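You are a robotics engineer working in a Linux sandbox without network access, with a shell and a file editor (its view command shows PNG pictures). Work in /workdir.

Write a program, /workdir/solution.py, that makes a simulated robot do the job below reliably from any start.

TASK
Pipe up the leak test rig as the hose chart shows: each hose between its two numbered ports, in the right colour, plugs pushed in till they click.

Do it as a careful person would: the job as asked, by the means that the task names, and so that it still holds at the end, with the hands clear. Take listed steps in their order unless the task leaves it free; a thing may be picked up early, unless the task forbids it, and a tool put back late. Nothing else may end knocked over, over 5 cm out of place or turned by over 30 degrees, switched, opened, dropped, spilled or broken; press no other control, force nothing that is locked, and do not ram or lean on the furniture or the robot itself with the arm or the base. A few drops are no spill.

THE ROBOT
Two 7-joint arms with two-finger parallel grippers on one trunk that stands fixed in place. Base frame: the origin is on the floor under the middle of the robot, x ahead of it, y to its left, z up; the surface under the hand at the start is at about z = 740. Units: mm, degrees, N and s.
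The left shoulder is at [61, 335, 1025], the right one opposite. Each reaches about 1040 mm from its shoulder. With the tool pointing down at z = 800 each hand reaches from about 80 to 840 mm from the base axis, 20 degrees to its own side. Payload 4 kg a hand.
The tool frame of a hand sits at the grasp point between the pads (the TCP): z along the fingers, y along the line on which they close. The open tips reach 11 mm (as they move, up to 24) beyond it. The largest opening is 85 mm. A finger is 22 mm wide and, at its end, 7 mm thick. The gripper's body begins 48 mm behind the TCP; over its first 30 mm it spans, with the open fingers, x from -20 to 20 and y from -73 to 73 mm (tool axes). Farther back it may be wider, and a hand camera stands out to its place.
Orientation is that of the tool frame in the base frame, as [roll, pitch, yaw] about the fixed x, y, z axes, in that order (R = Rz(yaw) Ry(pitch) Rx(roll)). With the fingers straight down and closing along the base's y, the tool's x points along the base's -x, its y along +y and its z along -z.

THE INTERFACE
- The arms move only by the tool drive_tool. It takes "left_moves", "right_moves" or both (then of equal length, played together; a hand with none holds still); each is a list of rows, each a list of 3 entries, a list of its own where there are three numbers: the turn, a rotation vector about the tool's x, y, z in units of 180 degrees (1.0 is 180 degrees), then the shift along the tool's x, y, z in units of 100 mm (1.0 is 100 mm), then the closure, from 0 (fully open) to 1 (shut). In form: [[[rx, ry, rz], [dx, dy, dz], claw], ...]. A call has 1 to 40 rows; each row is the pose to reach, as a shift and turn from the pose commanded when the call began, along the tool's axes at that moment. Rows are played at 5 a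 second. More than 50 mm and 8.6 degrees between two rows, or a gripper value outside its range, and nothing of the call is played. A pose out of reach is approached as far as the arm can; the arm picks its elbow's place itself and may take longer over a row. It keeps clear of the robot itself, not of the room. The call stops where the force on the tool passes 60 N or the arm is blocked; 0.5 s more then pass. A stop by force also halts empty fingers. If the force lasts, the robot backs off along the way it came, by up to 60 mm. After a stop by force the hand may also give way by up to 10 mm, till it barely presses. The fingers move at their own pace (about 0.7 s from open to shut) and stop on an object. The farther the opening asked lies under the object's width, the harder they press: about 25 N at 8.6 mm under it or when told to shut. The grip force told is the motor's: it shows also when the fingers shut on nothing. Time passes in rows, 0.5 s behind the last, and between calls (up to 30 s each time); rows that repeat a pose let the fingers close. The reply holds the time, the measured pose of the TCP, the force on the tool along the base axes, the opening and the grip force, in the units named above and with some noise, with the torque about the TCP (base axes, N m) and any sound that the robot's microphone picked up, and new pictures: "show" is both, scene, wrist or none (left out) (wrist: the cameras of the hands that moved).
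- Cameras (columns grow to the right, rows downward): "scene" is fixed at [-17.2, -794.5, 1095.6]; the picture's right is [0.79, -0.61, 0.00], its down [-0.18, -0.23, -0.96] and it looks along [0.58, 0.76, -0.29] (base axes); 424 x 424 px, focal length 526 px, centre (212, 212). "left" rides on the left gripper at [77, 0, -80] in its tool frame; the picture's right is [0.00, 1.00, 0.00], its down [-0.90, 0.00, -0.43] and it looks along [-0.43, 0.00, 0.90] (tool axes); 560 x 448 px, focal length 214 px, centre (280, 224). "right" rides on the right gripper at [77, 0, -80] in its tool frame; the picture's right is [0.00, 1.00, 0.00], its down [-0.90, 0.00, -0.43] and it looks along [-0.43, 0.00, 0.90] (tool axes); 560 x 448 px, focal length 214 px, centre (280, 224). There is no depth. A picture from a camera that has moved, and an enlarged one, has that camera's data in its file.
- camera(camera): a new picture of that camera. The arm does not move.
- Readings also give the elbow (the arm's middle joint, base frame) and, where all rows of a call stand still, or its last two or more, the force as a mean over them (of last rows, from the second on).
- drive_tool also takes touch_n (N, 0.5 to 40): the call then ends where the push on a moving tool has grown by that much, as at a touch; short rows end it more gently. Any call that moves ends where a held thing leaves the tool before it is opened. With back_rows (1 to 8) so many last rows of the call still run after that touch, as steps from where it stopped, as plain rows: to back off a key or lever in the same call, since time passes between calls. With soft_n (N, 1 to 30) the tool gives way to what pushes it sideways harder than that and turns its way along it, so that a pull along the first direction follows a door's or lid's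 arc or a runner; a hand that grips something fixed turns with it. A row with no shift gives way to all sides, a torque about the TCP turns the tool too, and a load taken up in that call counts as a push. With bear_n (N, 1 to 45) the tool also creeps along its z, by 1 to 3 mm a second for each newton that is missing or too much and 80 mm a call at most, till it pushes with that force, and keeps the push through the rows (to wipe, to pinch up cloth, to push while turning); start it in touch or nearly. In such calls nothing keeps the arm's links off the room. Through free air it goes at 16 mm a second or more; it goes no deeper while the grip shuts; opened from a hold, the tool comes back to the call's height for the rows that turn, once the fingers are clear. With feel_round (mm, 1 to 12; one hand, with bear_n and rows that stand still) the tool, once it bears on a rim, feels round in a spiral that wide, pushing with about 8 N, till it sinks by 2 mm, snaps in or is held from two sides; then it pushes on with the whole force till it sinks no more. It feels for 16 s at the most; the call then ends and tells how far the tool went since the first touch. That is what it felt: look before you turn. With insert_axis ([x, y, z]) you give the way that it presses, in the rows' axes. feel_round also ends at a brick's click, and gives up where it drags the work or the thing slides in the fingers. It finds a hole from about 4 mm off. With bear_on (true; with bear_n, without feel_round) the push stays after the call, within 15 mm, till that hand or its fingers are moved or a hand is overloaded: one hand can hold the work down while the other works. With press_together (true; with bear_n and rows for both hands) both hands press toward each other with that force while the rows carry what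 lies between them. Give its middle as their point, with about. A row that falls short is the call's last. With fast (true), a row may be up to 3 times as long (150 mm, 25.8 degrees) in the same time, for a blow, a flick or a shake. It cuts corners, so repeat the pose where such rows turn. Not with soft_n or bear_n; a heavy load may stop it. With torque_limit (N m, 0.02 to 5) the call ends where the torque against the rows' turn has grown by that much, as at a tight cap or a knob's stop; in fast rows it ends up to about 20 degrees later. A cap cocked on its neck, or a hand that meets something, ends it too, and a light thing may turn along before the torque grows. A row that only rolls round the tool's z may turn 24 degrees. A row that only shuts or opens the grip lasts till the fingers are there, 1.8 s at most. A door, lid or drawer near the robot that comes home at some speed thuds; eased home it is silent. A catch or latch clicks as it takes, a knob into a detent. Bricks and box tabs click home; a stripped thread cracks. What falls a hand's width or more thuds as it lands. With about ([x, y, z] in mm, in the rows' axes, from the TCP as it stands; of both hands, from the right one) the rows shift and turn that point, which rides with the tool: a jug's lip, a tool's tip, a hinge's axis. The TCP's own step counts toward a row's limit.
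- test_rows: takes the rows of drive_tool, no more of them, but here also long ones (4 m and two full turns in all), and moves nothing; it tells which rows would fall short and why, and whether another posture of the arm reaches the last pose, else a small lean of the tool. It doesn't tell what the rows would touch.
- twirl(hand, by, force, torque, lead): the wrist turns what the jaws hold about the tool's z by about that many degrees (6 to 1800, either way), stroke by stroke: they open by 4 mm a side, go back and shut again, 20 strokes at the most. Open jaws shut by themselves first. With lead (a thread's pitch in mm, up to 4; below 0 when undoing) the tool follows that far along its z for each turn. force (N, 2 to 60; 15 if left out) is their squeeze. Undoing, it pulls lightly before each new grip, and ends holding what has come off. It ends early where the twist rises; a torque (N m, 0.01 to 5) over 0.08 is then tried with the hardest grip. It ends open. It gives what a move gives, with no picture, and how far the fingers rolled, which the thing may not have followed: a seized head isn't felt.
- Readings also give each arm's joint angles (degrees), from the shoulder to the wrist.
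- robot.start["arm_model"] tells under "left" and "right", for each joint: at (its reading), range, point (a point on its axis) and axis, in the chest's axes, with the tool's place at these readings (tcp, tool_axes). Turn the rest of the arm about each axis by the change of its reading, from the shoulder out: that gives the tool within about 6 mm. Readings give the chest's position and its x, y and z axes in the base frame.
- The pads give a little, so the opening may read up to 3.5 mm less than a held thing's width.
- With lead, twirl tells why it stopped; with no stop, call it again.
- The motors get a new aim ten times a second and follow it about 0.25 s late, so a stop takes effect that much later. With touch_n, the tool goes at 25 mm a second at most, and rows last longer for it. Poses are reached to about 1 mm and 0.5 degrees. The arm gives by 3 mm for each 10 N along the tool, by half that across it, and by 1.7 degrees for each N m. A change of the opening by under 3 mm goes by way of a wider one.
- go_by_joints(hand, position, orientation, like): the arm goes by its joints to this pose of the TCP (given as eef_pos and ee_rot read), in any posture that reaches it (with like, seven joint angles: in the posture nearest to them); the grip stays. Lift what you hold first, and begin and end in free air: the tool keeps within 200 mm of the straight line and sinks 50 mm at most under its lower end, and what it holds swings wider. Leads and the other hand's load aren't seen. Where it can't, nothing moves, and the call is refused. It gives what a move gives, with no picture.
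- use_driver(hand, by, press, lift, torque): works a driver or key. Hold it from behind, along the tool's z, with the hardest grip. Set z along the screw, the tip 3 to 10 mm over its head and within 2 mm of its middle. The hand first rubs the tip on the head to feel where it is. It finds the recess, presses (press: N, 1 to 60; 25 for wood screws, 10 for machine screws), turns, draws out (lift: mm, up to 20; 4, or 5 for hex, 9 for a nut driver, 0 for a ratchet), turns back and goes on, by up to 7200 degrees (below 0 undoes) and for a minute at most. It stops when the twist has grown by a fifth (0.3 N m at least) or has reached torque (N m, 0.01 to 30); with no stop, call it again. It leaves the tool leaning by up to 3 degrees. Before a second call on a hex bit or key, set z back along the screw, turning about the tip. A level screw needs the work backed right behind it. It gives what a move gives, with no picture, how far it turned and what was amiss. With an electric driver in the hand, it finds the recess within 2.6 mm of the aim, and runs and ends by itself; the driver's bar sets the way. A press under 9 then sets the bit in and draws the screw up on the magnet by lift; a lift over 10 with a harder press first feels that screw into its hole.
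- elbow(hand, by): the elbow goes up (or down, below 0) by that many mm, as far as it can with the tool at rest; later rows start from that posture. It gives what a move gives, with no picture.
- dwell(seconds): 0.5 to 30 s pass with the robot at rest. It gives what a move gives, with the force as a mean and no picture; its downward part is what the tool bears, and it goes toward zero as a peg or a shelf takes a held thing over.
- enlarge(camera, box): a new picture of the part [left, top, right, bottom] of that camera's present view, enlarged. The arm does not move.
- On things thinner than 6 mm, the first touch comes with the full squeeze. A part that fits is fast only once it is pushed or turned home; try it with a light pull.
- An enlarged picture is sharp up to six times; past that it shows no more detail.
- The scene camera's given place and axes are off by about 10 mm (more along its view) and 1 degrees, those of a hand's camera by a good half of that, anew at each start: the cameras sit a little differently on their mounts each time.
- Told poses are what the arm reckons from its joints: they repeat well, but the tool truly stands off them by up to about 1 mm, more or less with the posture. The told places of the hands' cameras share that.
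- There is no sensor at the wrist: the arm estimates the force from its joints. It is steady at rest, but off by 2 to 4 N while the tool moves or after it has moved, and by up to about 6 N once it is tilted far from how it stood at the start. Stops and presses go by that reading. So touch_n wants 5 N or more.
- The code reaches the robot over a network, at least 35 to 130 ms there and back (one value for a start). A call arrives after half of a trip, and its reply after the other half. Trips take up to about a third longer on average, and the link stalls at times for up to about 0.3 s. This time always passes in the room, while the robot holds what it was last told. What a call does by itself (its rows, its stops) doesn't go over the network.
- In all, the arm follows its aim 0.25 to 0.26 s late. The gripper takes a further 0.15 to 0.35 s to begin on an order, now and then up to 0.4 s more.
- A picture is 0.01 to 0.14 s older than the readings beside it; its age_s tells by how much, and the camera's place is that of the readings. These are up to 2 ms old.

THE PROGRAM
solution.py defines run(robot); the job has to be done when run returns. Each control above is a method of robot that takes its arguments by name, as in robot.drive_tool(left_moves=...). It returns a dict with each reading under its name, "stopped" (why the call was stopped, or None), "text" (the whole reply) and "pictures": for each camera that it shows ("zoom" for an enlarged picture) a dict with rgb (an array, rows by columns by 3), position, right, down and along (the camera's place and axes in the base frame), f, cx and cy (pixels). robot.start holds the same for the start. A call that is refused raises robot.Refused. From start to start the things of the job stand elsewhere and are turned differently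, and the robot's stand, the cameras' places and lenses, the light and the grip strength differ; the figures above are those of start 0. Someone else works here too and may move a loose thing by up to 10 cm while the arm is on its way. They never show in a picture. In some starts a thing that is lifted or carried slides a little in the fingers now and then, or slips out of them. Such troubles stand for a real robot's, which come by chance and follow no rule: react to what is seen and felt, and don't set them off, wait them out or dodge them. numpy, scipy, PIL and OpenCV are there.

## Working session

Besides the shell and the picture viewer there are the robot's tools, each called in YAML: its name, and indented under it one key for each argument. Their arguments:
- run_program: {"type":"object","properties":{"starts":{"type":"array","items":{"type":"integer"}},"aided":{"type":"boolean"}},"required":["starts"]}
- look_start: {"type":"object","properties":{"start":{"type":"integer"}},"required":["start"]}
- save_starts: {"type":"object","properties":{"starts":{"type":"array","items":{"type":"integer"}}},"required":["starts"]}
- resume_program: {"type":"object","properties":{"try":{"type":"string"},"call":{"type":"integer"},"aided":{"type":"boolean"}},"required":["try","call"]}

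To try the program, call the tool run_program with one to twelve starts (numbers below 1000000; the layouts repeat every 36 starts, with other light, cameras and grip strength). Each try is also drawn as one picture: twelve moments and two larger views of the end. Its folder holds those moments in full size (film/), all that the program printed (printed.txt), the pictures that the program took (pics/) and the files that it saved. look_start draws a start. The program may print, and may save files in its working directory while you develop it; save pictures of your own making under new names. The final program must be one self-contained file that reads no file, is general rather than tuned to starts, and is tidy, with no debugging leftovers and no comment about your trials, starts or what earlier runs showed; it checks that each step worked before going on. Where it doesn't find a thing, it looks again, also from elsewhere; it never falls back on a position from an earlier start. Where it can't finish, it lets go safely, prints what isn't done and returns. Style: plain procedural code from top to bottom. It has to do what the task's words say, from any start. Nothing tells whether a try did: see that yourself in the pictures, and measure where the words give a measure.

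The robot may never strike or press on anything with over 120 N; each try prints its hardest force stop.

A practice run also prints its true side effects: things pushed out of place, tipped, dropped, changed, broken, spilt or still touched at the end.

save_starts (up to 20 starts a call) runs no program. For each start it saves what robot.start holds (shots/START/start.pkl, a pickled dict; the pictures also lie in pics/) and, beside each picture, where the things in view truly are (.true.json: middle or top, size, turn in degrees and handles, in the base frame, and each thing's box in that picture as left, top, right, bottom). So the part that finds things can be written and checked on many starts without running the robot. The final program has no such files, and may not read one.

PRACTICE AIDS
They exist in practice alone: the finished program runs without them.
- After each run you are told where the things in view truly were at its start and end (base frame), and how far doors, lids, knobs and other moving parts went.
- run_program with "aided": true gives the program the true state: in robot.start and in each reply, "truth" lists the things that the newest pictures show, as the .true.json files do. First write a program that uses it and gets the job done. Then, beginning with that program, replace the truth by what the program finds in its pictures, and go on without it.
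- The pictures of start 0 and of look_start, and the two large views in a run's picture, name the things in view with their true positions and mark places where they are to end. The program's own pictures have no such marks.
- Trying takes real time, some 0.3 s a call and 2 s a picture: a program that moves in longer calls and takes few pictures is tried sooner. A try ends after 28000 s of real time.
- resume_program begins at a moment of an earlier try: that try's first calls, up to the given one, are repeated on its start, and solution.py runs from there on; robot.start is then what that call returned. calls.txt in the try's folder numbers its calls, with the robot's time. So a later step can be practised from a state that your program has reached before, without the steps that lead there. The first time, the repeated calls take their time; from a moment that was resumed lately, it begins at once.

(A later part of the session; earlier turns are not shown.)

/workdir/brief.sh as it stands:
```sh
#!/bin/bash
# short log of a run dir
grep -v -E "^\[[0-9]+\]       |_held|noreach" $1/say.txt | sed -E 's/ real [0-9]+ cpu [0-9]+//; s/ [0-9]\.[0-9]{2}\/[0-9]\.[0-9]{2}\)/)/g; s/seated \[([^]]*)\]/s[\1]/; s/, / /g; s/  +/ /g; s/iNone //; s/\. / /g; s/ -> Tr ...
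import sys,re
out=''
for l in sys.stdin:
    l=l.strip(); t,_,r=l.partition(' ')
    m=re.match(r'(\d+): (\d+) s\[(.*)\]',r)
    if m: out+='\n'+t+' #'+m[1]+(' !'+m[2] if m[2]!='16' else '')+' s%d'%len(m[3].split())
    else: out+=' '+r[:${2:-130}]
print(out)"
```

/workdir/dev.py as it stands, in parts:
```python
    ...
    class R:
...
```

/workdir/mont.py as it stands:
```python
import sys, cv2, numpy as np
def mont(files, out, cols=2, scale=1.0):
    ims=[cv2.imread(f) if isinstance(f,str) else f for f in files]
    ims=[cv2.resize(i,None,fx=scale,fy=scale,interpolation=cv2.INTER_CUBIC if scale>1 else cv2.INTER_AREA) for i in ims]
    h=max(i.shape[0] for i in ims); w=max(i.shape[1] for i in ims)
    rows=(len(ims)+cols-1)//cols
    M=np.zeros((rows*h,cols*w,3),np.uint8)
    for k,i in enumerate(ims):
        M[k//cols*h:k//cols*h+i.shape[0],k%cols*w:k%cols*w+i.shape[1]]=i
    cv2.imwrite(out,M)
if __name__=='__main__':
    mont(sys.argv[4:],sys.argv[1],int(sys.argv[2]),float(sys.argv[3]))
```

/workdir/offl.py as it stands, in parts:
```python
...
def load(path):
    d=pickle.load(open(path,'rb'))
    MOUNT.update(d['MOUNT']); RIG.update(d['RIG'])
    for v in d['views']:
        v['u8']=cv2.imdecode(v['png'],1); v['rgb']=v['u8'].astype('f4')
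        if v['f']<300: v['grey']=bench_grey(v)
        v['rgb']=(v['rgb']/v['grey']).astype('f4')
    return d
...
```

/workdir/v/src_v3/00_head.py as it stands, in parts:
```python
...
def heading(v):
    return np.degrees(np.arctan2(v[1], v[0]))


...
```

run_program:
  starts: [1,3,5,6,7,10,11,12,13,15,16,17]

```text
start 1: the program ran to its end; ended at 886 s after 721 calls; force stops 0; side effects: none; picture: runs/021_start1/film.png
truly, at the start (base frame, mm): yellow hose middle [388.0, 253.0, 744.0]; yellow hose plug middle [488.0, 306.0, 748.0], turned -74.0 degrees; yellow hose plug middle [501.0, 262.0, 748.0], turned -74.0 degrees; yellow hose middle [423.0, 154.0, 744.0]; yellow hose plug middle [528.0, 112.0, 748.0], turned -124.0 degrees; yellow hose plug middle [503.0, 73.0, 748.0], turned -124.0 degrees; blue hose middle [467.0, 272.0, 754.0]; blue hose plug middle [575.0, 249.0, 748.0], turned -112.0 degrees; blue hose plug middle [558.0, 206.0, 748.0], turned -111.0 degrees; blue hose middle [474.0, 30.0, 744.0]; blue hose plug middle [586.0, 61.0, 748.0], turned -93.0 degrees; blue hose plug middle [584.0, 15.0, 748.0], turned -93.0 degrees; blue hose middle [485.0, -240.0, 744.0]; blue hose plug middle [585.0, -186.0, 748.0], turned -74.0 degrees; blue hose plug middle [599.0, -230.0, 748.0], turned -74.0 degrees; red hose middle [438.0, -70.0, 744.0]
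truly, at the end (base frame, mm): yellow hose middle [520.0, 238.0, 757.0]; yellow hose plug middle [630.0, 283.0, 770.0], turned -90.0 degrees; yellow hose plug middle [630.0, 194.0, 770.0], turned -90.0 degrees; yellow hose middle [520.0, 197.0, 759.0]; yellow hose plug middle [630.0, 241.0, 770.0], turned -90.0 degrees; yellow hose plug middle [630.0, 152.0, 770.0], turned -90.0 degrees; blue hose middle [521.0, 22.0, 760.0]; blue hose plug middle [630.0, 62.0, 770.0], turned -89.0 degrees; blue hose plug middle [630.0, -26.0, 770.0], turned -90.0 degrees; blue hose middle [528.0, 15.0, 756.0]; blue hose plug middle [630.0, 109.0, 770.0], turned -89.0 degrees; blue hose plug middle [630.0, -68.0, 770.0], turned -91.0 degrees; blue hose middle [522.0, -49.0, 761.0]; blue hose plug middle [630.0, 16.0, 770.0], turned -90.0 degrees; blue hose plug middle [630.0, -115.0, 770.0], turned -91.0 degrees; red hose middle [522.0, -314.0, 761.0]
All hoses are plugged in as the chart shows.

start 3: the program ran to its end; ended at 1756 s after 1839 calls; force stops 0; side effects: hose red11 a on the floor; picture: runs/021_start3/film.png
truly, at the start (base frame, mm): yellow hose middle [437.0, 312.0, 744.0]; yellow hose plug middle [537.0, 366.0, 748.0], turned -73.0 degrees; yellow hose plug middle [551.0, 322.0, 748.0], turned -73.0 degrees; yellow hose middle [485.0, 76.0, 746.0]; yellow hose plug middle [553.0, 169.0, 748.0], turned -47.0 degrees; yellow hose plug middle [587.0, 126.0, 748.0], turned -52.0 degrees; blue hose middle [522.0, 247.0, 744.0]; blue hose plug middle [634.0, 269.0, 748.0], turned -90.0 degrees; blue hose plug middle [633.0, 223.0, 748.0], turned -90.0 degrees; blue hose middle [444.0, 45.0, 748.0]; blue hose plug middle [559.0,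 65.0, 748.0], turned -93.0 degrees; blue hose plug middle [551.0, 1.0, 748.0], turned -100.0 degrees; blue hose middle [522.0, -112.0, 744.0]; blue hose plug middle [634.0, -133.0, 748.0], turned -112.0 degrees; blue hose plug middle [616.0, -176.0, 748.0], turned -112.0 degrees; red hose middle [546.0, -87.0, 751.0]
truly, at the end (base frame, mm): yellow hose middle [570.0, 288.0, 756.0]; yellow hose plug middle [680.0, 332.0, 770.0], turned -90.0 degrees; yellow hose plug middle [680.0, 243.0, 770.0], turned -90.0 degrees; yellow hose middle [570.0, 246.0, 759.0]; yellow hose plug middle [680.0, 202.0, 770.0], turned -90.0 degrees; blue hose middle [577.0, 71.0, 756.0]; blue hose plug middle [680.0, 159.0, 770.0], turned -90.0 degrees; blue hose plug middle [680.0, -18.0, 770.0], turned -91.0 degrees; blue hose middle [572.0, 1.0, 761.0]; blue hose plug middle [680.0, 65.0, 770.0], turned -90.0 degrees; blue hose plug middle [680.0, -65.0, 770.0], turned -90.0 degrees; blue hose middle [570.0, 68.0, 758.0]; blue hose plug middle [680.0, 112.0, 770.0], turned -90.0 degrees; blue hose plug middle [680.0, 24.0, 770.0], turned -90.0 degrees; red hose middle [250.0, 35.0, 26.0]; red hose plug middle [200.0, 139.0, 8.0], turned -147.0 degrees
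Not done: no hose is made between ports 13 and 16 (red)

start 5: the program ran to its end; ended at 887 s after 700 calls; force stops 0; side effects: none; picture: runs/021_start5/film.png
truly, at the start (base frame, mm): yellow hose middle [551.0, 515.0, 744.0]; yellow hose plug middle [663.0, 495.0, 748.0], turned -112.0 degrees; yellow hose plug middle [646.0, 452.0, 748.0], turned -112.0 degrees; yellow hose middle [523.0, 281.0, 744.0]; yellow hose plug middle [635.0, 260.0, 748.0], turned -112.0 degrees; yellow hose plug middle [618.0, 217.0, 748.0], turned -112.0 degrees; blue hose middle [443.0, 393.0, 744.0]; blue hose plug middle [551.0, 360.0, 748.0], turned -119.0 degrees; blue hose plug middle [529.0, 319.0, 748.0], turned -119.0 degrees; blue hose middle [460.0, 100.0, 744.0]; blue hose plug middle [557.0, 158.0, 748.0], turned -71.0 degrees; blue hose plug middle [572.0, 115.0, 748.0], turned -70.0 degrees; blue hose middle [484.0, -16.0, 744.0]; blue hose plug middle [596.0, -36.0, 748.0], turned -112.0 degrees; blue hose plug middle [579.0, -79.0, 748.0], turned -112.0 degrees; red hose middle [536.0, 134.0, 747.0]
truly, at the end (base frame, mm): yellow hose middle [570.0, 388.0, 757.0]; yellow hose plug middle [680.0, 432.0, 770.0], turned -90.0 degrees; yellow hose plug middle [680.0, 344.0, 770.0], turned -90.0 degrees; yellow hose middle [570.0, 346.0, 759.0]; yellow hose plug middle [680.0, 390.0, 770.0], turned -90.0 degrees; yellow hose plug middle [680.0, 302.0, 770.0], turned -90.0 degrees; blue hose middle [570.0, 168.0, 758.0]; blue hose plug middle [680.0, 212.0, 770.0], turned -90.0 degrees; blue hose plug middle [680.0, 123.0, 770.0], turned -90.0 degrees; blue hose middle [577.0, 171.0, 756.0]; blue hose plug middle [680.0,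 259.0, 770.0], turned -89.0 degrees; blue hose plug middle [680.0, 82.0, 770.0], turned -91.0 degrees; blue hose middle [572.0, 100.0, 762.0]; blue hose plug middle [680.0, 165.0, 770.0], turned -90.0 degrees; blue hose plug middle [680.0, 35.0, 770.0], turned -90.0 degrees; red hose middle [639.0, -180.0, 760.0]
All hoses are plugged in as the chart shows.

start 6: the program ran to its end; ended at 845 s after 641 calls; force stops 0; side effects: none; picture: runs/021_start6/film.png
truly, at the start (base frame, mm): yellow hose middle [421.0, 379.0, 744.0]; yellow hose plug middle [534.0, 367.0, 748.0], turned -108.0 degrees; yellow hose plug middle [520.0, 324.0, 748.0], turned -108.0 degrees; yellow hose middle [452.0, 134.0, 744.0]; yellow hose plug middle [562.0, 163.0, 748.0], turned -87.0 degrees; yellow hose plug middle [565.0, 117.0, 748.0], turned -87.0 degrees; blue hose middle [488.0, 224.0, 744.0]; blue hose plug middle [598.0, 256.0, 748.0], turned -86.0 degrees; blue hose plug middle [601.0, 210.0, 748.0], turned -86.0 degrees; blue hose middle [455.0, 57.0, 744.0]; blue hose plug middle [568.0, 59.0, 748.0], turned -100.0 degrees; blue hose plug middle [560.0, 14.0, 748.0], turned -100.0 degrees; blue hose middle [455.0, -175.0, 744.0]; blue hose plug middle [557.0, -126.0, 748.0], turned -76.0 degrees; blue hose plug middle [568.0, -170.0, 748.0], turned -76.0 degrees; red hose middle [533.0, -6.0, 744.0]
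truly, at the end (base frame, mm): yellow hose middle [570.0, 289.0, 756.0]; yellow hose plug middle [680.0, 333.0, 770.0], turned -90.0 degrees; yellow hose plug middle [680.0, 244.0, 770.0], turned -90.0 degrees; yellow hose middle [570.0, 247.0, 758.0]; yellow hose plug middle [680.0, 291.0, 770.0], turned -90.0 degrees; yellow hose plug middle [680.0, 202.0, 770.0], turned -90.0 degrees; blue hose middle [570.0, 69.0, 758.0]; blue hose plug middle [680.0, 113.0, 770.0], turned -90.0 degrees; blue hose plug middle [680.0, 24.0, 770.0], turned -90.0 degrees; blue hose middle [577.0, 71.0, 756.0]; blue hose plug middle [680.0, 160.0, 770.0], turned -89.0 degrees; blue hose plug middle [680.0, -18.0, 770.0], turned -91.0 degrees; blue hose middle [572.0, 1.0, 760.0]; blue hose plug middle [680.0, 66.0, 770.0], turned -90.0 degrees; blue hose plug middle [680.0, -65.0, 769.0], turned -90.0 degrees; red hose middle [577.0, -281.0, 760.0]
All hoses are plugged in as the chart shows.

start 7: the program ran to its end; ended at 833 s after 660 calls; force stops 0; side effects: none; picture: runs/021_start7/film.png
truly, at the start (base frame, mm): yellow hose middle [370.0, 255.0, 744.0]; yellow hose plug middle [483.0, 269.0, 748.0], turned -94.0 degrees; yellow hose plug middle [480.0, 223.0, 748.0], turned -94.0 degrees; yellow hose middle [368.0, 9.0, 744.0]; yellow hose plug middle [478.0, 39.0, 748.0], turned -86.0 degrees; yellow hose plug middle [481.0, -7.0, 748.0], turned -86.0 degrees; blue hose middle [453.0, 68.0, 744.0]; blue hose plug middle [559.0, 95.0, 748.0], turned -79.0 degrees; blue hose plug middle [567.0, 50.0, 748.0], turned -79.0 degrees; blue hose middle [456.0, -60.0, 744.0]; blue hose plug middle [568.0, -38.0, 748.0], turned -91.0 degrees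; blue hose plug middle [567.0, -84.0, 748.0], turned -91.0 degrees; blue hose middle [377.0, -245.0, 744.0]; blue hose plug middle [488.0, -220.0, 748.0], turned -89.0 degrees; blue hose plug middle [489.0, -266.0, 748.0], turned -89.0 degrees; red hose middle [472.0, -156.0, 744.0]
truly, at the end (base frame, mm): yellow hose middle [520.0, 188.0, 756.0]; yellow hose plug middle [630.0, 233.0, 770.0], turned -90.0 degrees; yellow hose plug middle [630.0, 144.0, 770.0], turned -90.0 degrees; yellow hose middle [520.0, 146.0, 758.0]; yellow hose plug middle [630.0, 191.0, 770.0], turned -90.0 degrees; yellow hose plug middle [630.0, 102.0, 770.0], turned -90.0 degrees; blue hose middle [521.0, -20.0, 757.0]; blue hose plug middle [630.0, 13.0, 770.0], turned -90.0 degrees; blue hose plug middle [630.0, -76.0, 770.0], turned -90.0 degrees; blue hose middle [527.0, -29.0, 755.0]; blue hose plug middle [630.0, 59.0, 770.0], turned -89.0 degrees; blue hose plug middle [630.0, -118.0, 770.0], turned -91.0 degrees; blue hose middle [522.0, -99.0, 760.0]; blue hose plug middle [630.0, -34.0, 770.0], turned -90.0 degrees; blue hose plug middle [630.0, -165.0, 770.0], turned -90.0 degrees; red hose middle [522.0, -320.0, 758.0]
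All hoses are plugged in as the chart shows.

start 10: the program ran to its end; ended at 968 s after 785 calls; force stops 0; side effects: none; picture: runs/021_start10/film.png
truly, at the start (base frame, mm): yellow hose middle [500.0, 389.0, 744.0]; yellow hose plug middle [605.0, 432.0, 748.0], turned -79.0 degrees; yellow hose plug middle [614.0, 387.0, 748.0], turned -79.0 degrees; yellow hose middle [472.0, 149.0, 744.0]; yellow hose plug middle [582.0, 167.0, 748.0], turned -91.0 degrees; yellow hose plug middle [584.0, 148.0, 748.0], turned -80.0 degrees; blue hose middle [537.0, 261.0, 744.0]; blue hose plug middle [644.0, 301.0, 748.0], turned -79.0 degrees; blue hose plug middle [648.0, 267.0, 748.0], turned -74.0 degrees; blue hose middle [538.0, 208.0, 746.0]; blue hose plug middle [651.0, 211.0, 748.0], turned -100.0 degrees; blue hose plug middle [645.0, 170.0, 748.0], turned -98.0 degrees; blue hose middle [551.0, -71.0, 744.0]; blue hose plug middle [665.0, -68.0, 748.0], turned -100.0 degrees; blue hose plug middle [657.0, -113.0, 748.0], turned -100.0 degrees; red hose middle [566.0, 28.0, 744.0]
truly, at the end (base frame, mm): yellow hose middle [620.0, 338.0, 757.0]; yellow hose plug middle [730.0, 382.0, 770.0], turned -90.0 degrees; yellow hose plug middle [730.0, 294.0, 770.0], turned -90.0 degrees; yellow hose middle [620.0, 296.0, 758.0]; yellow hose plug middle [730.0, 340.0, 770.0], turned -89.0 degrees; yellow hose plug middle [730.0, 252.0, 770.0], turned -91.0 degrees; blue hose middle [620.0, 118.0, 759.0]; blue hose plug middle [730.0, 162.0, 770.0], turned -90.0 degrees; blue hose plug middle [730.0, 74.0, 770.0], turned -90.0 degrees; blue hose middle [627.0, 121.0, 756.0]; blue hose plug middle [730.0, 209.0, 770.0],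 turned -89.0 degrees; blue hose plug middle [730.0, 32.0, 770.0], turned -91.0 degrees; blue hose middle [622.0, 51.0, 761.0]; blue hose plug middle [730.0, 115.0, 770.0], turned -90.0 degrees; blue hose plug middle [730.0, -15.0, 770.0], turned -91.0 degrees; red hose middle [622.0, -214.0, 760.0]
All hoses are plugged in as the chart shows.

start 11: the program ran to its end; ended at 800 s after 634 calls; force stops 0; side effects: none; picture: runs/021_start11/film.png
truly, at the start (base frame, mm): yellow hose middle [512.0, 449.0, 744.0]; yellow hose plug middle [626.0, 442.0, 748.0], turned -105.0 degrees; yellow hose plug middle [614.0, 398.0, 748.0], turned -105.0 degrees; yellow hose middle [498.0, 160.0, 744.0]; yellow hose plug middle [589.0, 228.0, 748.0], turned -65.0 degrees; yellow hose plug middle [609.0, 187.0, 748.0], turned -65.0 degrees; blue hose middle [574.0, 286.0, 744.0]; blue hose plug middle [670.0, 346.0, 748.0], turned -69.0 degrees; blue hose plug middle [686.0, 303.0, 748.0], turned -69.0 degrees; blue hose middle [512.0, 75.0, 744.0]; blue hose plug middle [619.0, 111.0, 748.0], turned -83.0 degrees; blue hose plug middle [625.0, 65.0, 748.0], turned -83.0 degrees; blue hose middle [539.0, -120.0, 744.0]; blue hose plug middle [647.0, -83.0, 748.0], turned -83.0 degrees; blue hose plug middle [653.0, -129.0, 748.0], turned -83.0 degrees; red hose middle [508.0, 3.0, 744.0]
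truly, at the end (base frame, mm): yellow hose middle [620.0, 339.0, 757.0]; yellow hose plug middle [730.0, 383.0, 770.0], turned -90.0 degrees; yellow hose plug middle [730.0, 294.0, 770.0], turned -90.0 degrees; yellow hose middle [620.0, 297.0, 759.0]; yellow hose plug middle [730.0, 341.0, 770.0], turned -90.0 degrees; yellow hose plug middle [730.0, 252.0, 770.0], turned -90.0 degrees; blue hose middle [620.0, 118.0, 758.0]; blue hose plug middle [730.0, 163.0, 770.0], turned -90.0 degrees; blue hose plug middle [730.0, 74.0, 770.0], turned -90.0 degrees; blue hose middle [627.0, 121.0, 756.0]; blue hose plug middle [730.0, 209.0, 770.0], turned -89.0 degrees; blue hose plug middle [730.0, 32.0, 770.0], turned -91.0 degrees; blue hose middle [622.0, 51.0, 762.0]; blue hose plug middle [730.0, 116.0, 770.0], turned -90.0 degrees; blue hose plug middle [730.0, -15.0, 770.0], turned -90.0 degrees; red hose middle [622.0, -170.0, 758.0]
All hoses are plugged in as the chart shows.

start 12: the program ran to its end; ended at 1060 s after 836 calls; force stops 0; side effects: none; picture: runs/021_start12/film.png
truly, at the start (base frame, mm): yellow hose middle [458.0, 207.0, 748.0]; yellow hose plug middle [515.0, 304.0, 748.0], turned -41.0 degrees; yellow hose plug middle [537.0, 284.0, 748.0], turned -34.0 degrees; yellow hose middle [426.0, 91.0, 744.0]; yellow hose plug middle [540.0, 86.0, 748.0], turned -104.0 degrees; yellow hose plug middle [529.0, 42.0, 748.0], turned -104.0 degrees; blue hose middle [453.0, 158.0, 747.0]; blue hose plug middle [556.0, 126.0, 749.0], turned -117.0 degrees; blue hose plug middle [563.0, 150.0, 748.0], turned -86.0 degrees; blue hose middle [477.0, -56.0, 744.0]; blue hose plug middle [590.0, -45.0, 748.0], turned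 -96.0 degrees; blue hose plug middle [586.0, -90.0, 748.0], turned -96.0 degrees; blue hose middle [457.0, -262.0, 744.0]; blue hose plug middle [570.0, -246.0, 748.0], turned -93.0 degrees; blue hose plug middle [567.0, -292.0, 748.0], turned -93.0 degrees; red hose middle [402.0, -108.0, 744.0]
truly, at the end (base frame, mm): yellow hose middle [520.0, 146.0, 763.0]; yellow hose plug middle [630.0, 102.0, 770.0], turned 90.0 degrees; yellow hose plug middle [630.0, 191.0, 770.0], turned 90.0 degrees; yellow hose middle [520.0, 189.0, 757.0]; yellow hose plug middle [630.0, 232.0, 770.0], turned -90.0 degrees; yellow hose plug middle [630.0, 144.0, 770.0], turned -91.0 degrees; blue hose middle [520.0, -32.0, 760.0]; blue hose plug middle [630.0, -76.0, 770.0], turned 90.0 degrees; blue hose plug middle [630.0, 12.0, 770.0], turned 90.0 degrees; blue hose middle [527.0, -29.0, 756.0]; blue hose plug middle [630.0, 59.0, 770.0], turned -89.0 degrees; blue hose plug middle [630.0, -118.0, 770.0], turned -91.0 degrees; blue hose middle [521.0, -100.0, 762.0]; blue hose plug middle [630.0, -35.0, 770.0], turned -89.0 degrees; blue hose plug middle [630.0, -165.0, 770.0], turned -91.0 degrees; red hose middle [522.0, -320.0, 758.0]
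solution.py:1457: RuntimeWarning: invalid value encountered in arccos
  say('  grip', hand, np.round(bench_place(grasp['point'])), f"i{grasp.get('index')} yaw {heading(np.cross(ax[:, 1], UP)):.0f} tilt {np.degrees(np.arccos(-ax[2, 2])):.0f} open {grasp['opening']} room {grasp['room']:.1f} price {grasp['price']:.1f} -> {w} {READINGS[hand + '_grip_width']}")
All hoses are plugged in as the chart shows.

start 13: the program ran to its end; ended at 729 s after 973 calls; force stops 0; side effects: none; picture: runs/021_start13/film.png
truly, at the start (base frame, mm): yellow hose middle [471.0, 426.0, 744.0]; yellow hose plug middle [584.0, 410.0, 748.0], turned -110.0 degrees; yellow hose plug middle [569.0, 367.0, 748.0], turned -110.0 degrees; yellow hose middle [507.0, 215.0, 744.0]; yellow hose plug middle [620.0, 227.0, 748.0], turned -95.0 degrees; yellow hose plug middle [616.0, 182.0, 748.0], turned -95.0 degrees; blue hose middle [528.0, 333.0, 744.0]; blue hose plug middle [641.0, 341.0, 748.0], turned -98.0 degrees; blue hose plug middle [635.0, 296.0, 748.0], turned -98.0 degrees; blue hose middle [451.0, 93.0, 748.0]; blue hose plug middle [559.0, 128.0, 749.0], turned -85.0 degrees; blue hose plug middle [565.0, 80.0, 749.0], turned -85.0 degrees; blue hose middle [514.0, -77.0, 744.0]; blue hose plug middle [625.0, -52.0, 748.0], turned -89.0 degrees; blue hose plug middle [626.0, -98.0, 748.0], turned -89.0 degrees; red hose middle [530.0, 79.0, 744.0]
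truly, at the end (base frame, mm): yellow hose middle [471.0, 426.0, 744.0]; yellow hose plug middle [584.0, 410.0, 748.0], turned -110.0 degrees; yellow hose plug middle [569.0, 367.0, 748.0], turned -110.0 degrees; yellow hose middle [507.0, 215.0, 744.0]; yellow hose plug middle [620.0, 227.0, 748.0], turned -95.0 degrees; yellow hose plug middle [616.0, 182.0, 748.0], turned -95.0 degrees; blue hose middle [528.0, 333.0, 744.0]; blue hose plug middle [641.0, 341.0, 748.0], turned -98.0 degrees; blue hose plug middle [635.0, 296.0, 748.0], turned -98.0 degrees; blue hose middle [451.0, 93.0, 748.0]; blue hose plug middle [559.0, 128.0, 749.0], turned -85.0 degrees; blue hose plug middle [565.0, 80.0, 749.0], turned -85.0 degrees; blue hose middle [478.0, -95.0, 747.0]; blue hose plug middle [584.0, -45.0, 748.0], turned -81.0 degrees; blue hose plug middle [594.0, -131.0, 748.0], turned -96.0 degrees; red hose middle [530.0, 79.0, 744.0]
Not done: no hose is made between ports 1 and 3 (yellow), 2 and 4 (yellow), 5 and 9 (blue), 6 and 8 (blue), 7 and 10 (blue), 11 and 14 (red), 12 and 15 (red), 13 and 16 (red)

start 15: the program ran to its end; ended at 1081 s after 901 calls; force stops 0; side effects: none; picture: runs/021_start15/film.png
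truly, at the start (base frame, mm): yellow hose middle [431.0, 269.0, 744.0]; yellow hose plug middle [536.0, 313.0, 748.0], turned -79.0 degrees; yellow hose plug middle [545.0, 268.0, 748.0], turned -79.0 degrees; yellow hose middle [418.0, 44.0, 746.0]; yellow hose plug middle [529.0, 14.0, 749.0], turned 88.0 degrees; yellow hose plug middle [530.0, 72.0, 749.0], turned 91.0 degrees; blue hose middle [431.0, 135.0, 744.0]; blue hose plug middle [514.0, 214.0, 748.0], turned -59.0 degrees; blue hose plug middle [541.0, 169.0, 748.0], turned -61.0 degrees; blue hose middle [479.0, -19.0, 744.0]; blue hose plug middle [590.0, 5.0, 748.0], turned -88.0 degrees; blue hose plug middle [591.0, -39.0, 748.0], turned -89.0 degrees; blue hose middle [417.0, -204.0, 746.0]; blue hose plug middle [528.0, -198.0, 748.0], turned -98.0 degrees; blue hose plug middle [528.0, -223.0, 748.0], turned -91.0 degrees; red hose middle [409.0, -156.0, 746.0]
truly, at the end (base frame, mm): yellow hose middle [520.0, 239.0, 756.0]; yellow hose plug middle [630.0, 283.0, 770.0], turned -90.0 degrees; yellow hose plug middle [630.0, 194.0, 770.0], turned -90.0 degrees; yellow hose middle [520.0, 196.0, 762.0]; yellow hose plug middle [630.0, 152.0, 770.0], turned 90.0 degrees; yellow hose plug middle [630.0, 241.0, 770.0], turned 90.0 degrees; blue hose middle [520.0, 18.0, 758.0]; blue hose plug middle [630.0, 62.0, 770.0], turned -89.0 degrees; blue hose plug middle [630.0, -26.0, 770.0], turned -90.0 degrees; blue hose middle [527.0, 21.0, 756.0]; blue hose plug middle [630.0, 109.0, 770.0], turned -89.0 degrees; blue hose plug middle [630.0, -68.0, 770.0], turned -91.0 degrees; blue hose middle [522.0, -48.0, 761.0]; blue hose plug middle [630.0, 16.0, 770.0], turned -90.0 degrees; blue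 hose plug middle [630.0, -115.0, 770.0], turned -91.0 degrees; red hose middle [522.0, -270.0, 762.0]
All hoses are plugged in as the chart shows.

start 16: the program ran to its end; ended at 989 s after 759 calls; force stops 0; side effects: none; picture: runs/021_start16/film.png
truly, at the start (base frame, mm): yellow hose middle [505.0, 293.0, 746.0]; yellow hose plug middle [616.0, 314.0, 748.0], turned -90.0 degrees; yellow hose plug middle [617.0, 286.0, 748.0], turned -83.0 degrees; yellow hose middle [536.0, 76.0, 744.0]; yellow hose plug middle [645.0, 110.0, 748.0], turned -85.0 degrees; yellow hose plug middle [649.0, 64.0, 748.0], turned -85.0 degrees; blue hose middle [487.0, 230.0, 744.0]; blue hose plug middle [585.0, 180.0, 748.0], turned -129.0 degrees; blue hose plug middle [577.0, 163.0, 748.0], turned -117.0 degrees; blue hose middle [512.0, 8.0, 744.0]; blue hose plug middle [625.0, 24.0, 748.0], turned -94.0 degrees; blue hose plug middle [622.0, -22.0, 748.0], turned -94.0 degrees; blue hose middle [412.0, -162.0, 744.0]; blue hose plug middle [524.0, -146.0, 748.0], turned -94.0 degrees; blue hose plug middle [522.0, -191.0, 748.0], turned -93.0 degrees; red hose middle [524.0, -111.0, 745.0]
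truly, at the end (base frame, mm): yellow hose middle [570.0, 238.0, 757.0]; yellow hose plug middle [679.0, 283.0, 770.0], turned -90.0 degrees; yellow hose plug middle [680.0, 194.0, 770.0], turned -90.0 degrees; yellow hose middle [570.0, 196.0, 759.0]; yellow hose plug middle [680.0, 241.0, 770.0], turned -90.0 degrees; yellow hose plug middle [680.0, 152.0, 770.0], turned -90.0 degrees; blue hose middle [570.0, 18.0, 759.0]; blue hose plug middle [680.0, 63.0, 770.0], turned -90.0 degrees; blue hose plug middle [680.0, -26.0, 770.0], turned -90.0 degrees; blue hose middle [577.0, 21.0, 756.0]; blue hose plug middle [680.0, 109.0, 770.0], turned -88.0 degrees; blue hose plug middle [680.0, -68.0, 770.0], turned -91.0 degrees; blue hose middle [572.0, -49.0, 761.0]; blue hose plug middle [680.0, 16.0, 770.0], turned -90.0 degrees; blue hose plug middle [680.0, -115.0, 770.0], turned -91.0 degrees; red hose middle [585.0, -239.0, 762.0]
All hoses are plugged in as the chart shows.

start 17: the program ran to its end; ended at 1009 s after 805 calls; force stops 0; side effects: none; picture: runs/021_start17/film.png
truly, at the start (base frame, mm): yellow hose middle [394.0, 351.0, 744.0]; yellow hose plug middle [498.0, 305.0, 748.0], turned -126.0 degrees; yellow hose plug middle [472.0, 267.0, 748.0], turned -126.0 degrees; yellow hose middle [476.0, 103.0, 744.0]; yellow hose plug middle [589.0, 115.0, 748.0], turned -96.0 degrees; yellow hose plug middle [584.0, 69.0, 748.0], turned -96.0 degrees; blue hose middle [480.0, 223.0, 744.0]; blue hose plug middle [591.0, 247.0, 748.0], turned -90.0 degrees; blue hose plug middle [592.0, 201.0, 748.0], turned -89.0 degrees; blue hose middle [484.0, -31.0, 744.0]; blue hose plug middle [586.0, 20.0, 748.0], turned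 -75.0 degrees; blue hose plug middle [598.0, -24.0, 748.0], turned -75.0 degrees; blue hose middle [391.0, -223.0, 746.0]; blue hose plug middle [480.0, -156.0, 748.0], turned -65.0 degrees; blue hose plug middle [497.0, -182.0, 749.0], turned -58.0 degrees; red hose middle [500.0, -135.0, 744.0]
truly, at the end (base frame, mm): yellow hose middle [520.0, 238.0, 756.0]; yellow hose plug middle [630.0, 282.0, 770.0], turned -89.0 degrees; yellow hose plug middle [630.0, 194.0, 770.0], turned -91.0 degrees; yellow hose middle [520.0, 196.0, 759.0]; yellow hose plug middle [630.0, 240.0, 770.0], turned -90.0 degrees; yellow hose plug middle [630.0, 152.0, 770.0], turned -90.0 degrees; blue hose middle [520.0, 18.0, 759.0]; blue hose plug middle [630.0, 62.0, 770.0], turned -90.0 degrees; blue hose plug middle [630.0, -26.0, 770.0], turned -90.0 degrees; blue hose middle [527.0, 21.0, 756.0]; blue hose plug middle [630.0, 109.0, 770.0], turned -88.0 degrees; blue hose plug middle [630.0, -68.0, 770.0], turned -91.0 degrees; blue hose middle [522.0, -49.0, 763.0]; blue hose plug middle [630.0, -115.0, 770.0], turned 89.0 degrees; blue hose plug middle [630.0, 15.0, 770.0], turned 90.0 degrees; red hose middle [527.0, -296.0, 762.0]
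solution.py:1457: RuntimeWarning: invalid value encountered in arccos
  say('  grip', hand, np.round(bench_place(grasp['point'])), f"i{grasp.get('index')} yaw {heading(np.cross(ax[:, 1], UP)):.0f} tilt {np.degrees(np.arccos(-ax[2, 2])):.0f} open {grasp['opening']} room {grasp['room']:.1f} price {grasp['price']:.1f} -> {w} {READINGS[hand + '_grip_width']}")
All hoses are plugged in as the chart shows.
```

```bash
cd /workdir
cp -r src v/src_v3; for s in 3 13; do echo "=== $s"; ./brief.sh runs/021_start$s 130 | grep -v -E "^\[[0-9]+\] #[0-9]+ ![0-9]+ s[0-9]+$" | cut -c1-330 | head -42; done
```

```text
=== 3

[34] #001 s0 PARK b(64,267,10 y-0 p1) b(64,222,9 y-0 p2) l [246 245 2.] i34 y90 t30 o20 r6.0 p0.7 w5.6 to [415 413 39.]
[76] #002 s0 PLUG_IN y(160,364,9 y16 p1) -> 1 l [163 363 9.] y16 t16 o26 r11.0 p0.0 w14.0 push S -5.0 F-2
[120] #004 s1 PLUG_IN y(90,206,9 y-48 p2) -> 3 l [ 92 208 8.] y-48 t17 o26 r11.5 p0.0 w14.0 push S -1.2 F-0
[157] #006 s2 PARK b(139,63,8 y-2 p-1) b(147,-0,9 y-10 p-3) l [322 51 7.] i34 y85 t30 o20 r6.0 p1.3 w5.2 to [415 188 34.]
[202] #007 s2 PLUG_IN y(127,110,11 y12 p8) -> 2 -> plug_in False LAY_OUT y(137,132,10 y40 p-0) y(127,110,11 y12 p8) l [222 61 13.] i17 y40 t0 o20 r4.4 p3.2 w5.2 to [224 116 32.]
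[242] #008 s2 PLUG_IN y(111,115,9 y1 p-1) -> 2 l [114 115 9.] y1 t14 o26 r19.9 p0.0 w14.0 push S -5.2 F-3
[288] #010 s3 PLUG_IN y(84,166,8 y-42 p1) -> 4 l [ 86 168 8.] y-42 t16 o26 r19.2 p0.0 w14.0 push S -4.1 F-22 nostop short {'left': ([32.0 199.0 175.0] [8.0 0.9 1.5] 1.7 [0.1 2.5 -0.1])} []
[327] #012 s4 PARK r(69,-19,9 y51 p-1) r(51,-47,11 y16 p7) r [ 213 -109 8.] i38 y73 t30 o20 r3.9 p2.0 w5.6 to [415 -12 34.]
[370] #013 s4 PLUG_IN b(234,443,9 y1 p2) -> 5 l [237 443 9.] y1 t17 o26 r17.1 p0.0 w14.0 push S -5.7 F-22 nostop short {'left': ([31.0 157.0 175.0] [7.5 1.7 1.5] 1.8 [0.1 5.0 -0.9])} []
[416] #015 s5 PLUG_IN b(117,-5,9 y-65 p-1) -> 9 l [118 -2 9.] y-65 t14 o26 r20.0 p0.0 w14.4 push S -2.0 F4
[456] #017 s6 PLUG_IN b(63,-133,8 y-22 p1) -> 6 r [ 66 -132 8.] y-22 t16 o26 r10.7 p0.0 w14.0 push S -5.6 F-20 nostop short {'right': ([30.0 112.0 175.0] [7.8 -0.7 1.8] 1.5 [1.4 0.7 -1.7])} []
[502] #019 s7 PLUG_IN b(118,-48,8 y-59 p-1) -> 8 r [120 -45 8.] y-59 t14 o26 r8.9 p0.0 w14.4 push S -5.3 F-20 nostop short {'right': ([27.0 23.0 175.0] [7.3 -1.5 1.6] 1.6 [2.0 0.8 -1.0])} []
[540] #021 s8 PARK r(242,68,8 y40 p4) r(308,131,10 y60 p11) r [375 -39 -10.] i30 y1 t15 o20 r3.5 p3.0 w5.2 to [415 -63 33.] heard ['heard: thud thud thud']
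[614] #024 !14 s8 PLUG_IN b(234,222,8 y1 p0) -> 7 l [237 222 8.] y1 t15 o26 r17.9 p0.0 w14.0 push S -4.9 F-24 nostop short {'left': ([27.0 62.0 175.0] [8.2 1.5 3.0] 1.4 [0.4 3.9 1.2])} []
[688] #028 !14 s9 PLUG_IN b(115,-86,7 y-58 p-0) -> 10 r [116 -84 7.] y-58 t15 o26 r19.9 p0.0 w14.0 push S -5.2 F-18 nostop short {'right': ([28.0 -66.0 175.0] [6.9 -0.8 0.3] 2.1 [3.5 1.1 -0.4])} []
[756] #032 !14 s10 PLUG_IN r(153,-232,8 y-17 p1) -> 11 r [ 156 -232 8.] y-17 t16 o26 r11.7 p0.0 w14.0 push S -4.4 F-19 nostop short {'right': ([31.0 -108.0 175.0] [6.8 1.1 2.3] 2.0 [2.4 2.1 -1.3])} []
[836] #036 !14 s11 PLUG_IN r(118,-256,9 y-61 p2) -> 14 r [ 119 -253 9.] y-61 t17 o26 r19.9 p0.0 w14.0 push S -4.4 F-19 nostop short {'right': ([31.0 -245.0 175.0] [8.3 -0.1 2.0] 1.6 [1.6 2.3 0.0])} []
[905] #040 !14 s12 PLUG_IN r(95,-330,8 y35 p2) -> 12 r [ 98 -332 8.] y35 t17 o26 r11.1 p0.0 w14.0 push S -5.6 F-18 nostop short {'right': ([32.0 -156.0 175.0] [6.4 0.7 2.3] 1.8 [1.6 0.8 -1.2])} []
[982] #044 !14 s13 PLUG_IN r(119,-301,8 y-57 p2) -> 15 r [ 121 -298 8.] y-57 t17 o26 r19.8 p0.0 w14.0 push S -3.3 F-20 nostop short {'right': ([33.0 -287.0 175.0] [8.8 -0.2 2.0] 1.7 [1.7 1.3 -0.3])} []
=== 13

[63] #003 !2 s0 LAY_OUT r(144,-209,9 y6 p1) r [ 188 -214 8.] i4 y6 t0 o20 r11.0 p0.0 w5.2 to [ 159 -164 32.]
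[251] #015 !2 s0 LAY_OUT b(73,-104,11 y1 p4) r [ 116 -105 8.] i4 y-6 t0 o20 r10.2 p0.0 w5.2 to [ 159 -124 32.]
[312] #018 !3 s0 LAY_OUT b(114,-122,9 y3 p2) r [ 158 -124 8.] i4 y3 t0 o20 r10.9 p0.0 w5.2 to [ 159 -104 32.]
```

```bash
cd /workdir && cat src/30_rig.py; python3 - <<'EOF'
from offl import *
for dd in sorted(glob.glob('runs/021_start*')+glob.glob('runs/012_start*')):
    d=pickle.load(open(dd+'/001_scene.pkl','rb')); R=d['RIG']
    print(dd[5:],R['middle'].round(1),R['ports'][0].round(1),'yaw %.2f'%heading(R['ahead']),d['MOUNT']['left'].round(1),d['MOUNT']['right'].round(1),'f%.0f'%d['views'][0]['f'])
EOF
```

```text
# ---------------------------------------------------------------- the rig

def brass(rgb):
    return (np.minimum(rgb[..., 0], 1.3 * rgb[..., 1]) - rgb[..., 2]) / (rgb.sum(-1) + 0.3) / 0.2


def ring_likeness(view, middle, left, half_width, half_height, step):
    """How much each point of an upright patch looks like a port; gives the points too."""
    reach = int(11 / step)
    across, high = (np.arange(-int(half / step) - reach, int(half / step) + reach + 1) * step
                    for half in (half_width, half_height))
    points = middle + across[None, :, None] * left + high[:, None, None] * UP
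    rgb = sample(view["rgb"], project(view, points))
    radius = np.hypot(*np.mgrid[-reach:reach + 1, -reach:reach + 1]) * step
    ring = cv2.GaussianBlur(((radius > HOLE) & (radius < RING)).astype(np.float32), (0, 0), 1 / step)
    yellow = brass(rgb)
    likeness = cv2.matchTemplate(yellow, ring, cv2.TM_CCOEFF_NORMED)
    contrast = cv2.matchTemplate(yellow, ring, cv2.TM_CCOEFF) / np.sum((ring - ring.mean()) ** 2)
    return likeness * np.clip(contrast / 0.3, 0, 1), points[reach:-reach, reach:-reach]


def spot_rings(view):
    """Rough places of all that looks like a port, taken to be at the ports' height."""
    height = (TABLE + PORT_HEIGHT) * UP
    found = []
    for x in np.arange(400.0, 950.0, 8.0):
        likeness, points = ring_likeness(view, height + [x, 0, 0], level(90), 650, 5, 1.0)
        peaks = (likeness > 0.6) & (likeness == ndimage.maximum_filter(likeness, 21))
        found += zip(likeness[peaks], meet_plane(view, project(view, points[peaks]), height, UP))
    rings = []
    for _, place in sorted(found, key=lambda ring: -ring[0]):
        if all(np.linalg.norm(place - other) > 25 for other in rings):
            rings.append(place)
    return np.array(rings).reshape(-1, 3)


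def row_of_rings(rings):
    """The largest set of rings that lie in one row across the bench, from left to right."""
    best = rings[:0]
    for a, b in itertools.combinations(rings, 2):
        along = unit(a - b)
        row = rings[np.abs((rings - a) @ np.cross(along, UP)) < 7]
        if abs(along[1]) > 0.8 and len(row) > len(best):
            best = row
    return best[np.argsort(-best[:, 1])]


def ring_pixel(view, port, left, search):
    """The pixel of the middle of the ring that is expected near port, or None."""
    likeness, points = ring_likeness(view, port, left, search, search, 0.5)
    if likeness.max() < 0.55:
        return None
    port = points.reshape(-1, 3)[likeness.argmax()]
    angles = np.radians(np.arange(0, 360, 10))[:, None]
    spokes = np.cos(angles) * left + np.sin(angles) * UP
    rim = project(view, port + RING * spokes)
    along = unit(np.roll(rim, 1, 0) - np.roll(rim, -1, 0))
    normals = along[:, ::-1] * [1, -1]
    normals *= np.sign(np.sum(normals * (rim - rim.mean(0)), axis=1))[:, None]
    offsets, seen = find_edges(view, rim, normals, max(1.5, np.ptp(rim[:, 0]) / 12), brass)
    if seen.sum() < 24:
        return None
    design = np.c_[normals, np.ones(len(rim))][seen]
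    fit = least_squares(lambda x: design @ x - offsets[seen], np.zeros(3), loss="cauchy", f_scale=0.3)
    return project(view, port) + fit.x[:2] if np.median(np.abs(fit.fun)) < 0.5 else None


def adjust(views, sightings, ports):
    """Fit the row of ports and the cameras' mounts to sightings (view, port, column, row)."""
    count = len(ports)

    def row_at(x):
        return np.c_[x[12] + x[13] / 100 * x[15:15 + count], x[15:15 + count], np.full(count, x[14])]

    def misfit(x):
        row, sway = row_at(x), x[15 + count:].reshape(-1, 3)
        parts = [x[:12] / np.tile([5, 5, 9, 0.7, 0.7, 0.7], 2), sway.ravel() / 0.4,
                 (row - ports).ravel() / 30]
        for index, view in enumerate(views):
            own = sightings[sightings[:, 0] == index]
            mount = x[6 * HANDS.index(view["hand"]):][:6]
            parts.append((project(view, row[own[:, 1].astype(int)] + sway[index], mount)
                          - own[:, 2:]).ravel() / 0.2)
        return np.concatenate(parts)

    slope, x0 = np.polyfit(ports[:, 1], ports[:, 0], 1)
    start = np.r_[MOUNT["left"], MOUNT["right"], x0, 100 * slope, ports[:, 2].mean(), ports[:, 1],
                  np.zeros(3 * len(views))]
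    x = least_squares(misfit, start, loss="soft_l1", f_scale=1.5, max_nfev=25).x
    MOUNT.update(left=x[:6], right=x[6:12])
    return row_at(x)


def sight_ports(views, ports, search):
    left = unit(ports[0] - ports[-1])
    sightings = []
    for (index, view), (number, port) in itertools.product(enumerate(views), enumerate(ports)):
        pixel = ring_pixel(view, port, left, search)
        if pixel is not None:
            sightings.append([index, number, *pixel])
    return np.array(sightings).reshape(-1, 4)


def look_with_both(robot, places, axes):
    move_hands(robot, {hand: [(place, axes)] for hand, place in zip(HANDS, places)}, rest=1)
    return [look(robot, hand) for hand in HANDS]


def find_row(robot):
    """Look for the whole row of ports, from one place after another."""
    for x, y, z, lean in ((470, 0, 940, 38), (500, 70, 970, 32), (440, -70, 960, 38), (420, 30, 1000, 25)):
        views = look_with_both(robot, [np.array([x, y + SIDE[hand] * 160.0, z]) for hand in HANDS],
                               attitude(0, lean))
        rows = [row_of_rings(spot_rings(view)) for view in views]
        if min(len(row) for row in rows) < 5:
            continue
        common = [b - a for a in rows[0] for b in rows[1] if abs(b[1] - a[1]) < 21]
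        if len(common) < 3:
            continue
        shift = np.median(common, axis=0)
        first, second = rows[0] + shift / 2, rows[1] - shift / 2
        extra = [ring for ring in second if np.abs(first[:, 1] - ring[1]).min() > 22]
        row = np.array(sorted([*first, *extra], key=lambda ring: -ring[1]))
        if len(row) == PORTS and np.ptp(np.diff(row[:, 1])) < 25:
            return row, views
    raise Unfinished("the rig's %d ports were not found" % PORTS)


def measure_rig(robot):
    """Find the ports, and learn how the hands' cameras sit by seeing them from many sides."""
    ports, views = find_row(robot)
    middle = ports.mean(0)
    for dx, dy, dz, yaw, lean, roll in ((-90, 0, 100, 0, 40, 0), (-90, -55, 95, 26, 34, 0),
                                        (-85, -45, 95, 0, 32, 18), (-60, 0, 115, 0, 12, 0),
                                        (-85, 45, 95, 0, 32, -18), (-90, 55, 95, -26, 34, 0),
                                        (-55, 0, 70, 0, 30, 0)):
        places = [middle + [dx, dy + SIDE[hand] * 200, dz] for hand in HANDS]
        views += look_with_both(robot, places, attitude(yaw, lean, roll))
    for search in (15, 6, 3):
        sightings = sight_ports(views, ports, search)
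        ports = adjust(views, sightings, ports)
    if np.bincount(sightings[:, 1].astype(int), minlength=PORTS).min() < 2:
        raise Unfinished("not every port of the rig was seen well")
    left = unit(ports[0] - ports[-1])
    RIG.update(ports=ports, left=left, ahead=np.cross(left, UP), middle=ports.mean(0) * [1, 1, 0])


def on_bench(back, left, height):
    """The point so far back from the rig's face, left of its middle and over the bench."""
    return RIG["middle"] - back * RIG["ahead"] + left * RIG["left"] + (TABLE + height) * UP


def bench_place(points):
    """How far points are back from the rig's face, left of its middle and over the bench."""
    offsets = points - on_bench(0, 0, 0)
    return -offsets @ RIG["ahead"], offsets @ RIG["left"], offsets @ UP
012_start14 [592.7 -47.8   0. ] [591.4 284.  770.9] yaw 0.22 [ 2.9  1.4 -4.8 -0.6 -0.5  0.7] [-0.9 -4.   5.9 -0.2 -0.5 -0.3] f214
012_start19 [743.2  51.5   0. ] [742.4 382.5 770.6] yaw 0.13 [ 3.2  3.7  7.4  0.  -0.7  0. ] [ -3.4   2.3 -15.2   0.3   0.5   0.1] f214
012_start32 [591.9 -48.6   0. ] [590.9 282.1 770.2] yaw 0.16 [-1.8  2.5  0.5  0.2  0.1 -0.2] [-4.4 -2.9 -4.1  0.2  0.2 -0.6] f214
012_start8 [742.5  50.6   0. ] [743.2 383.1 770.8] yaw -0.11 [-0.7 -3.8 -4.2  0.1 -0.3  0. ] [-1.5  4.7 18.3  0.1 -0.2  0.3] f214
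021_start1 [642.6 -48.    0. ] [643.  282.6 770.1] yaw -0.07 [  1.7  -1.6 -11.6  -0.   -0.4   0.1] [ 0.8  1.2  5.  -0.2  0.1  0.1] f214
021_start10 [743.1  51.5   0. ] [743.8 382.8 770.6] yaw -0.12 [ 2.  -1.1  2.5 -0.7 -0.5  0.2] [ 1.4  4.8  1.1 -0.   0.1 -0.8] f214
021_start11 [743.   52.1   0. ] [742.7 383.9 770.6] yaw 0.05 [-1.5 -1.6 -7.6  0.2 -0.2 -0.4] [-0.1  2.5  1.4  0.3 -0.2 -0.2] f214
021_start12 [642.6 -98.6   0. ] [642.1 232.9 771. ] yaw 0.08 [ 6.1  1.5 -2.7 -0.2 -0.4 -0.3] [-4.6  3.   1.1 -0.5 -0.1  0.2] f214
021_start13 [692.   52.2   0. ] [690.5 365.6 770.6] yaw 0.27 [23.7  5.7 28.   0.3 -3.5  0.2] [-0.9  7.8  8.6 -0.3 -0.   0.2] f214
021_start15 [643.2 -48.3   0. ] [643.2 283.3 771.4] yaw -0.01 [-1.3 -0.4 -5.6 -0.3  0.2 -0.3] [ 2.2  3.8 -2.7 -0.3  0.1 -0.4] f214
021_start16 [693.  -48.1   0. ] [693.1 282.4 770.3] yaw -0.01 [ 2.4  2.7 -0.2 -0.5  0.2  0.5] [-3.5 -1.5  1.2  0.2 -0.  -0. ] f214
021_start17 [643.6 -48.2   0. ] [643.4 282.7 770.8] yaw 0.03 [-1.1 -4.  -1.5  0.2 -0.1  0.3] [ 1.8  1.4 -2.5  0.1  0.3  0.5] f214
021_start3 [692.6   1.9   0. ] [692.7 333.1 770.5] yaw -0.01 [ 1.7 -2.1 -2.4  0.   0.  -0.1] [-4.6  4.  10.2 -0.  -0.  -0.2] f214
021_start5 [691.9 101.    0. ] [692.4 432.2 770.6] yaw -0.09 [-0.5  3.6  7.7 -0.3 -0.2  0. ] [ 0.1  3.1 11.4  0.5 -0.2  0.2] f214
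021_start6 [693.5   1.7   0. ] [693.5 332.1 770.9] yaw 0.00 [ 3.4  2.1 -5.3  0.4 -0.   0.3] [ 0.6  0.7  4.2 -0.2  1.   0. ] f214
021_start7 [643.1 -98.    0. ] [643.6 233.2 770.5] yaw -0.09 [-1.3  1.5  6.1  0.1  0.   0.5] [-2.7  6.  -4.1  0.4  0.4  0. ] f214
```

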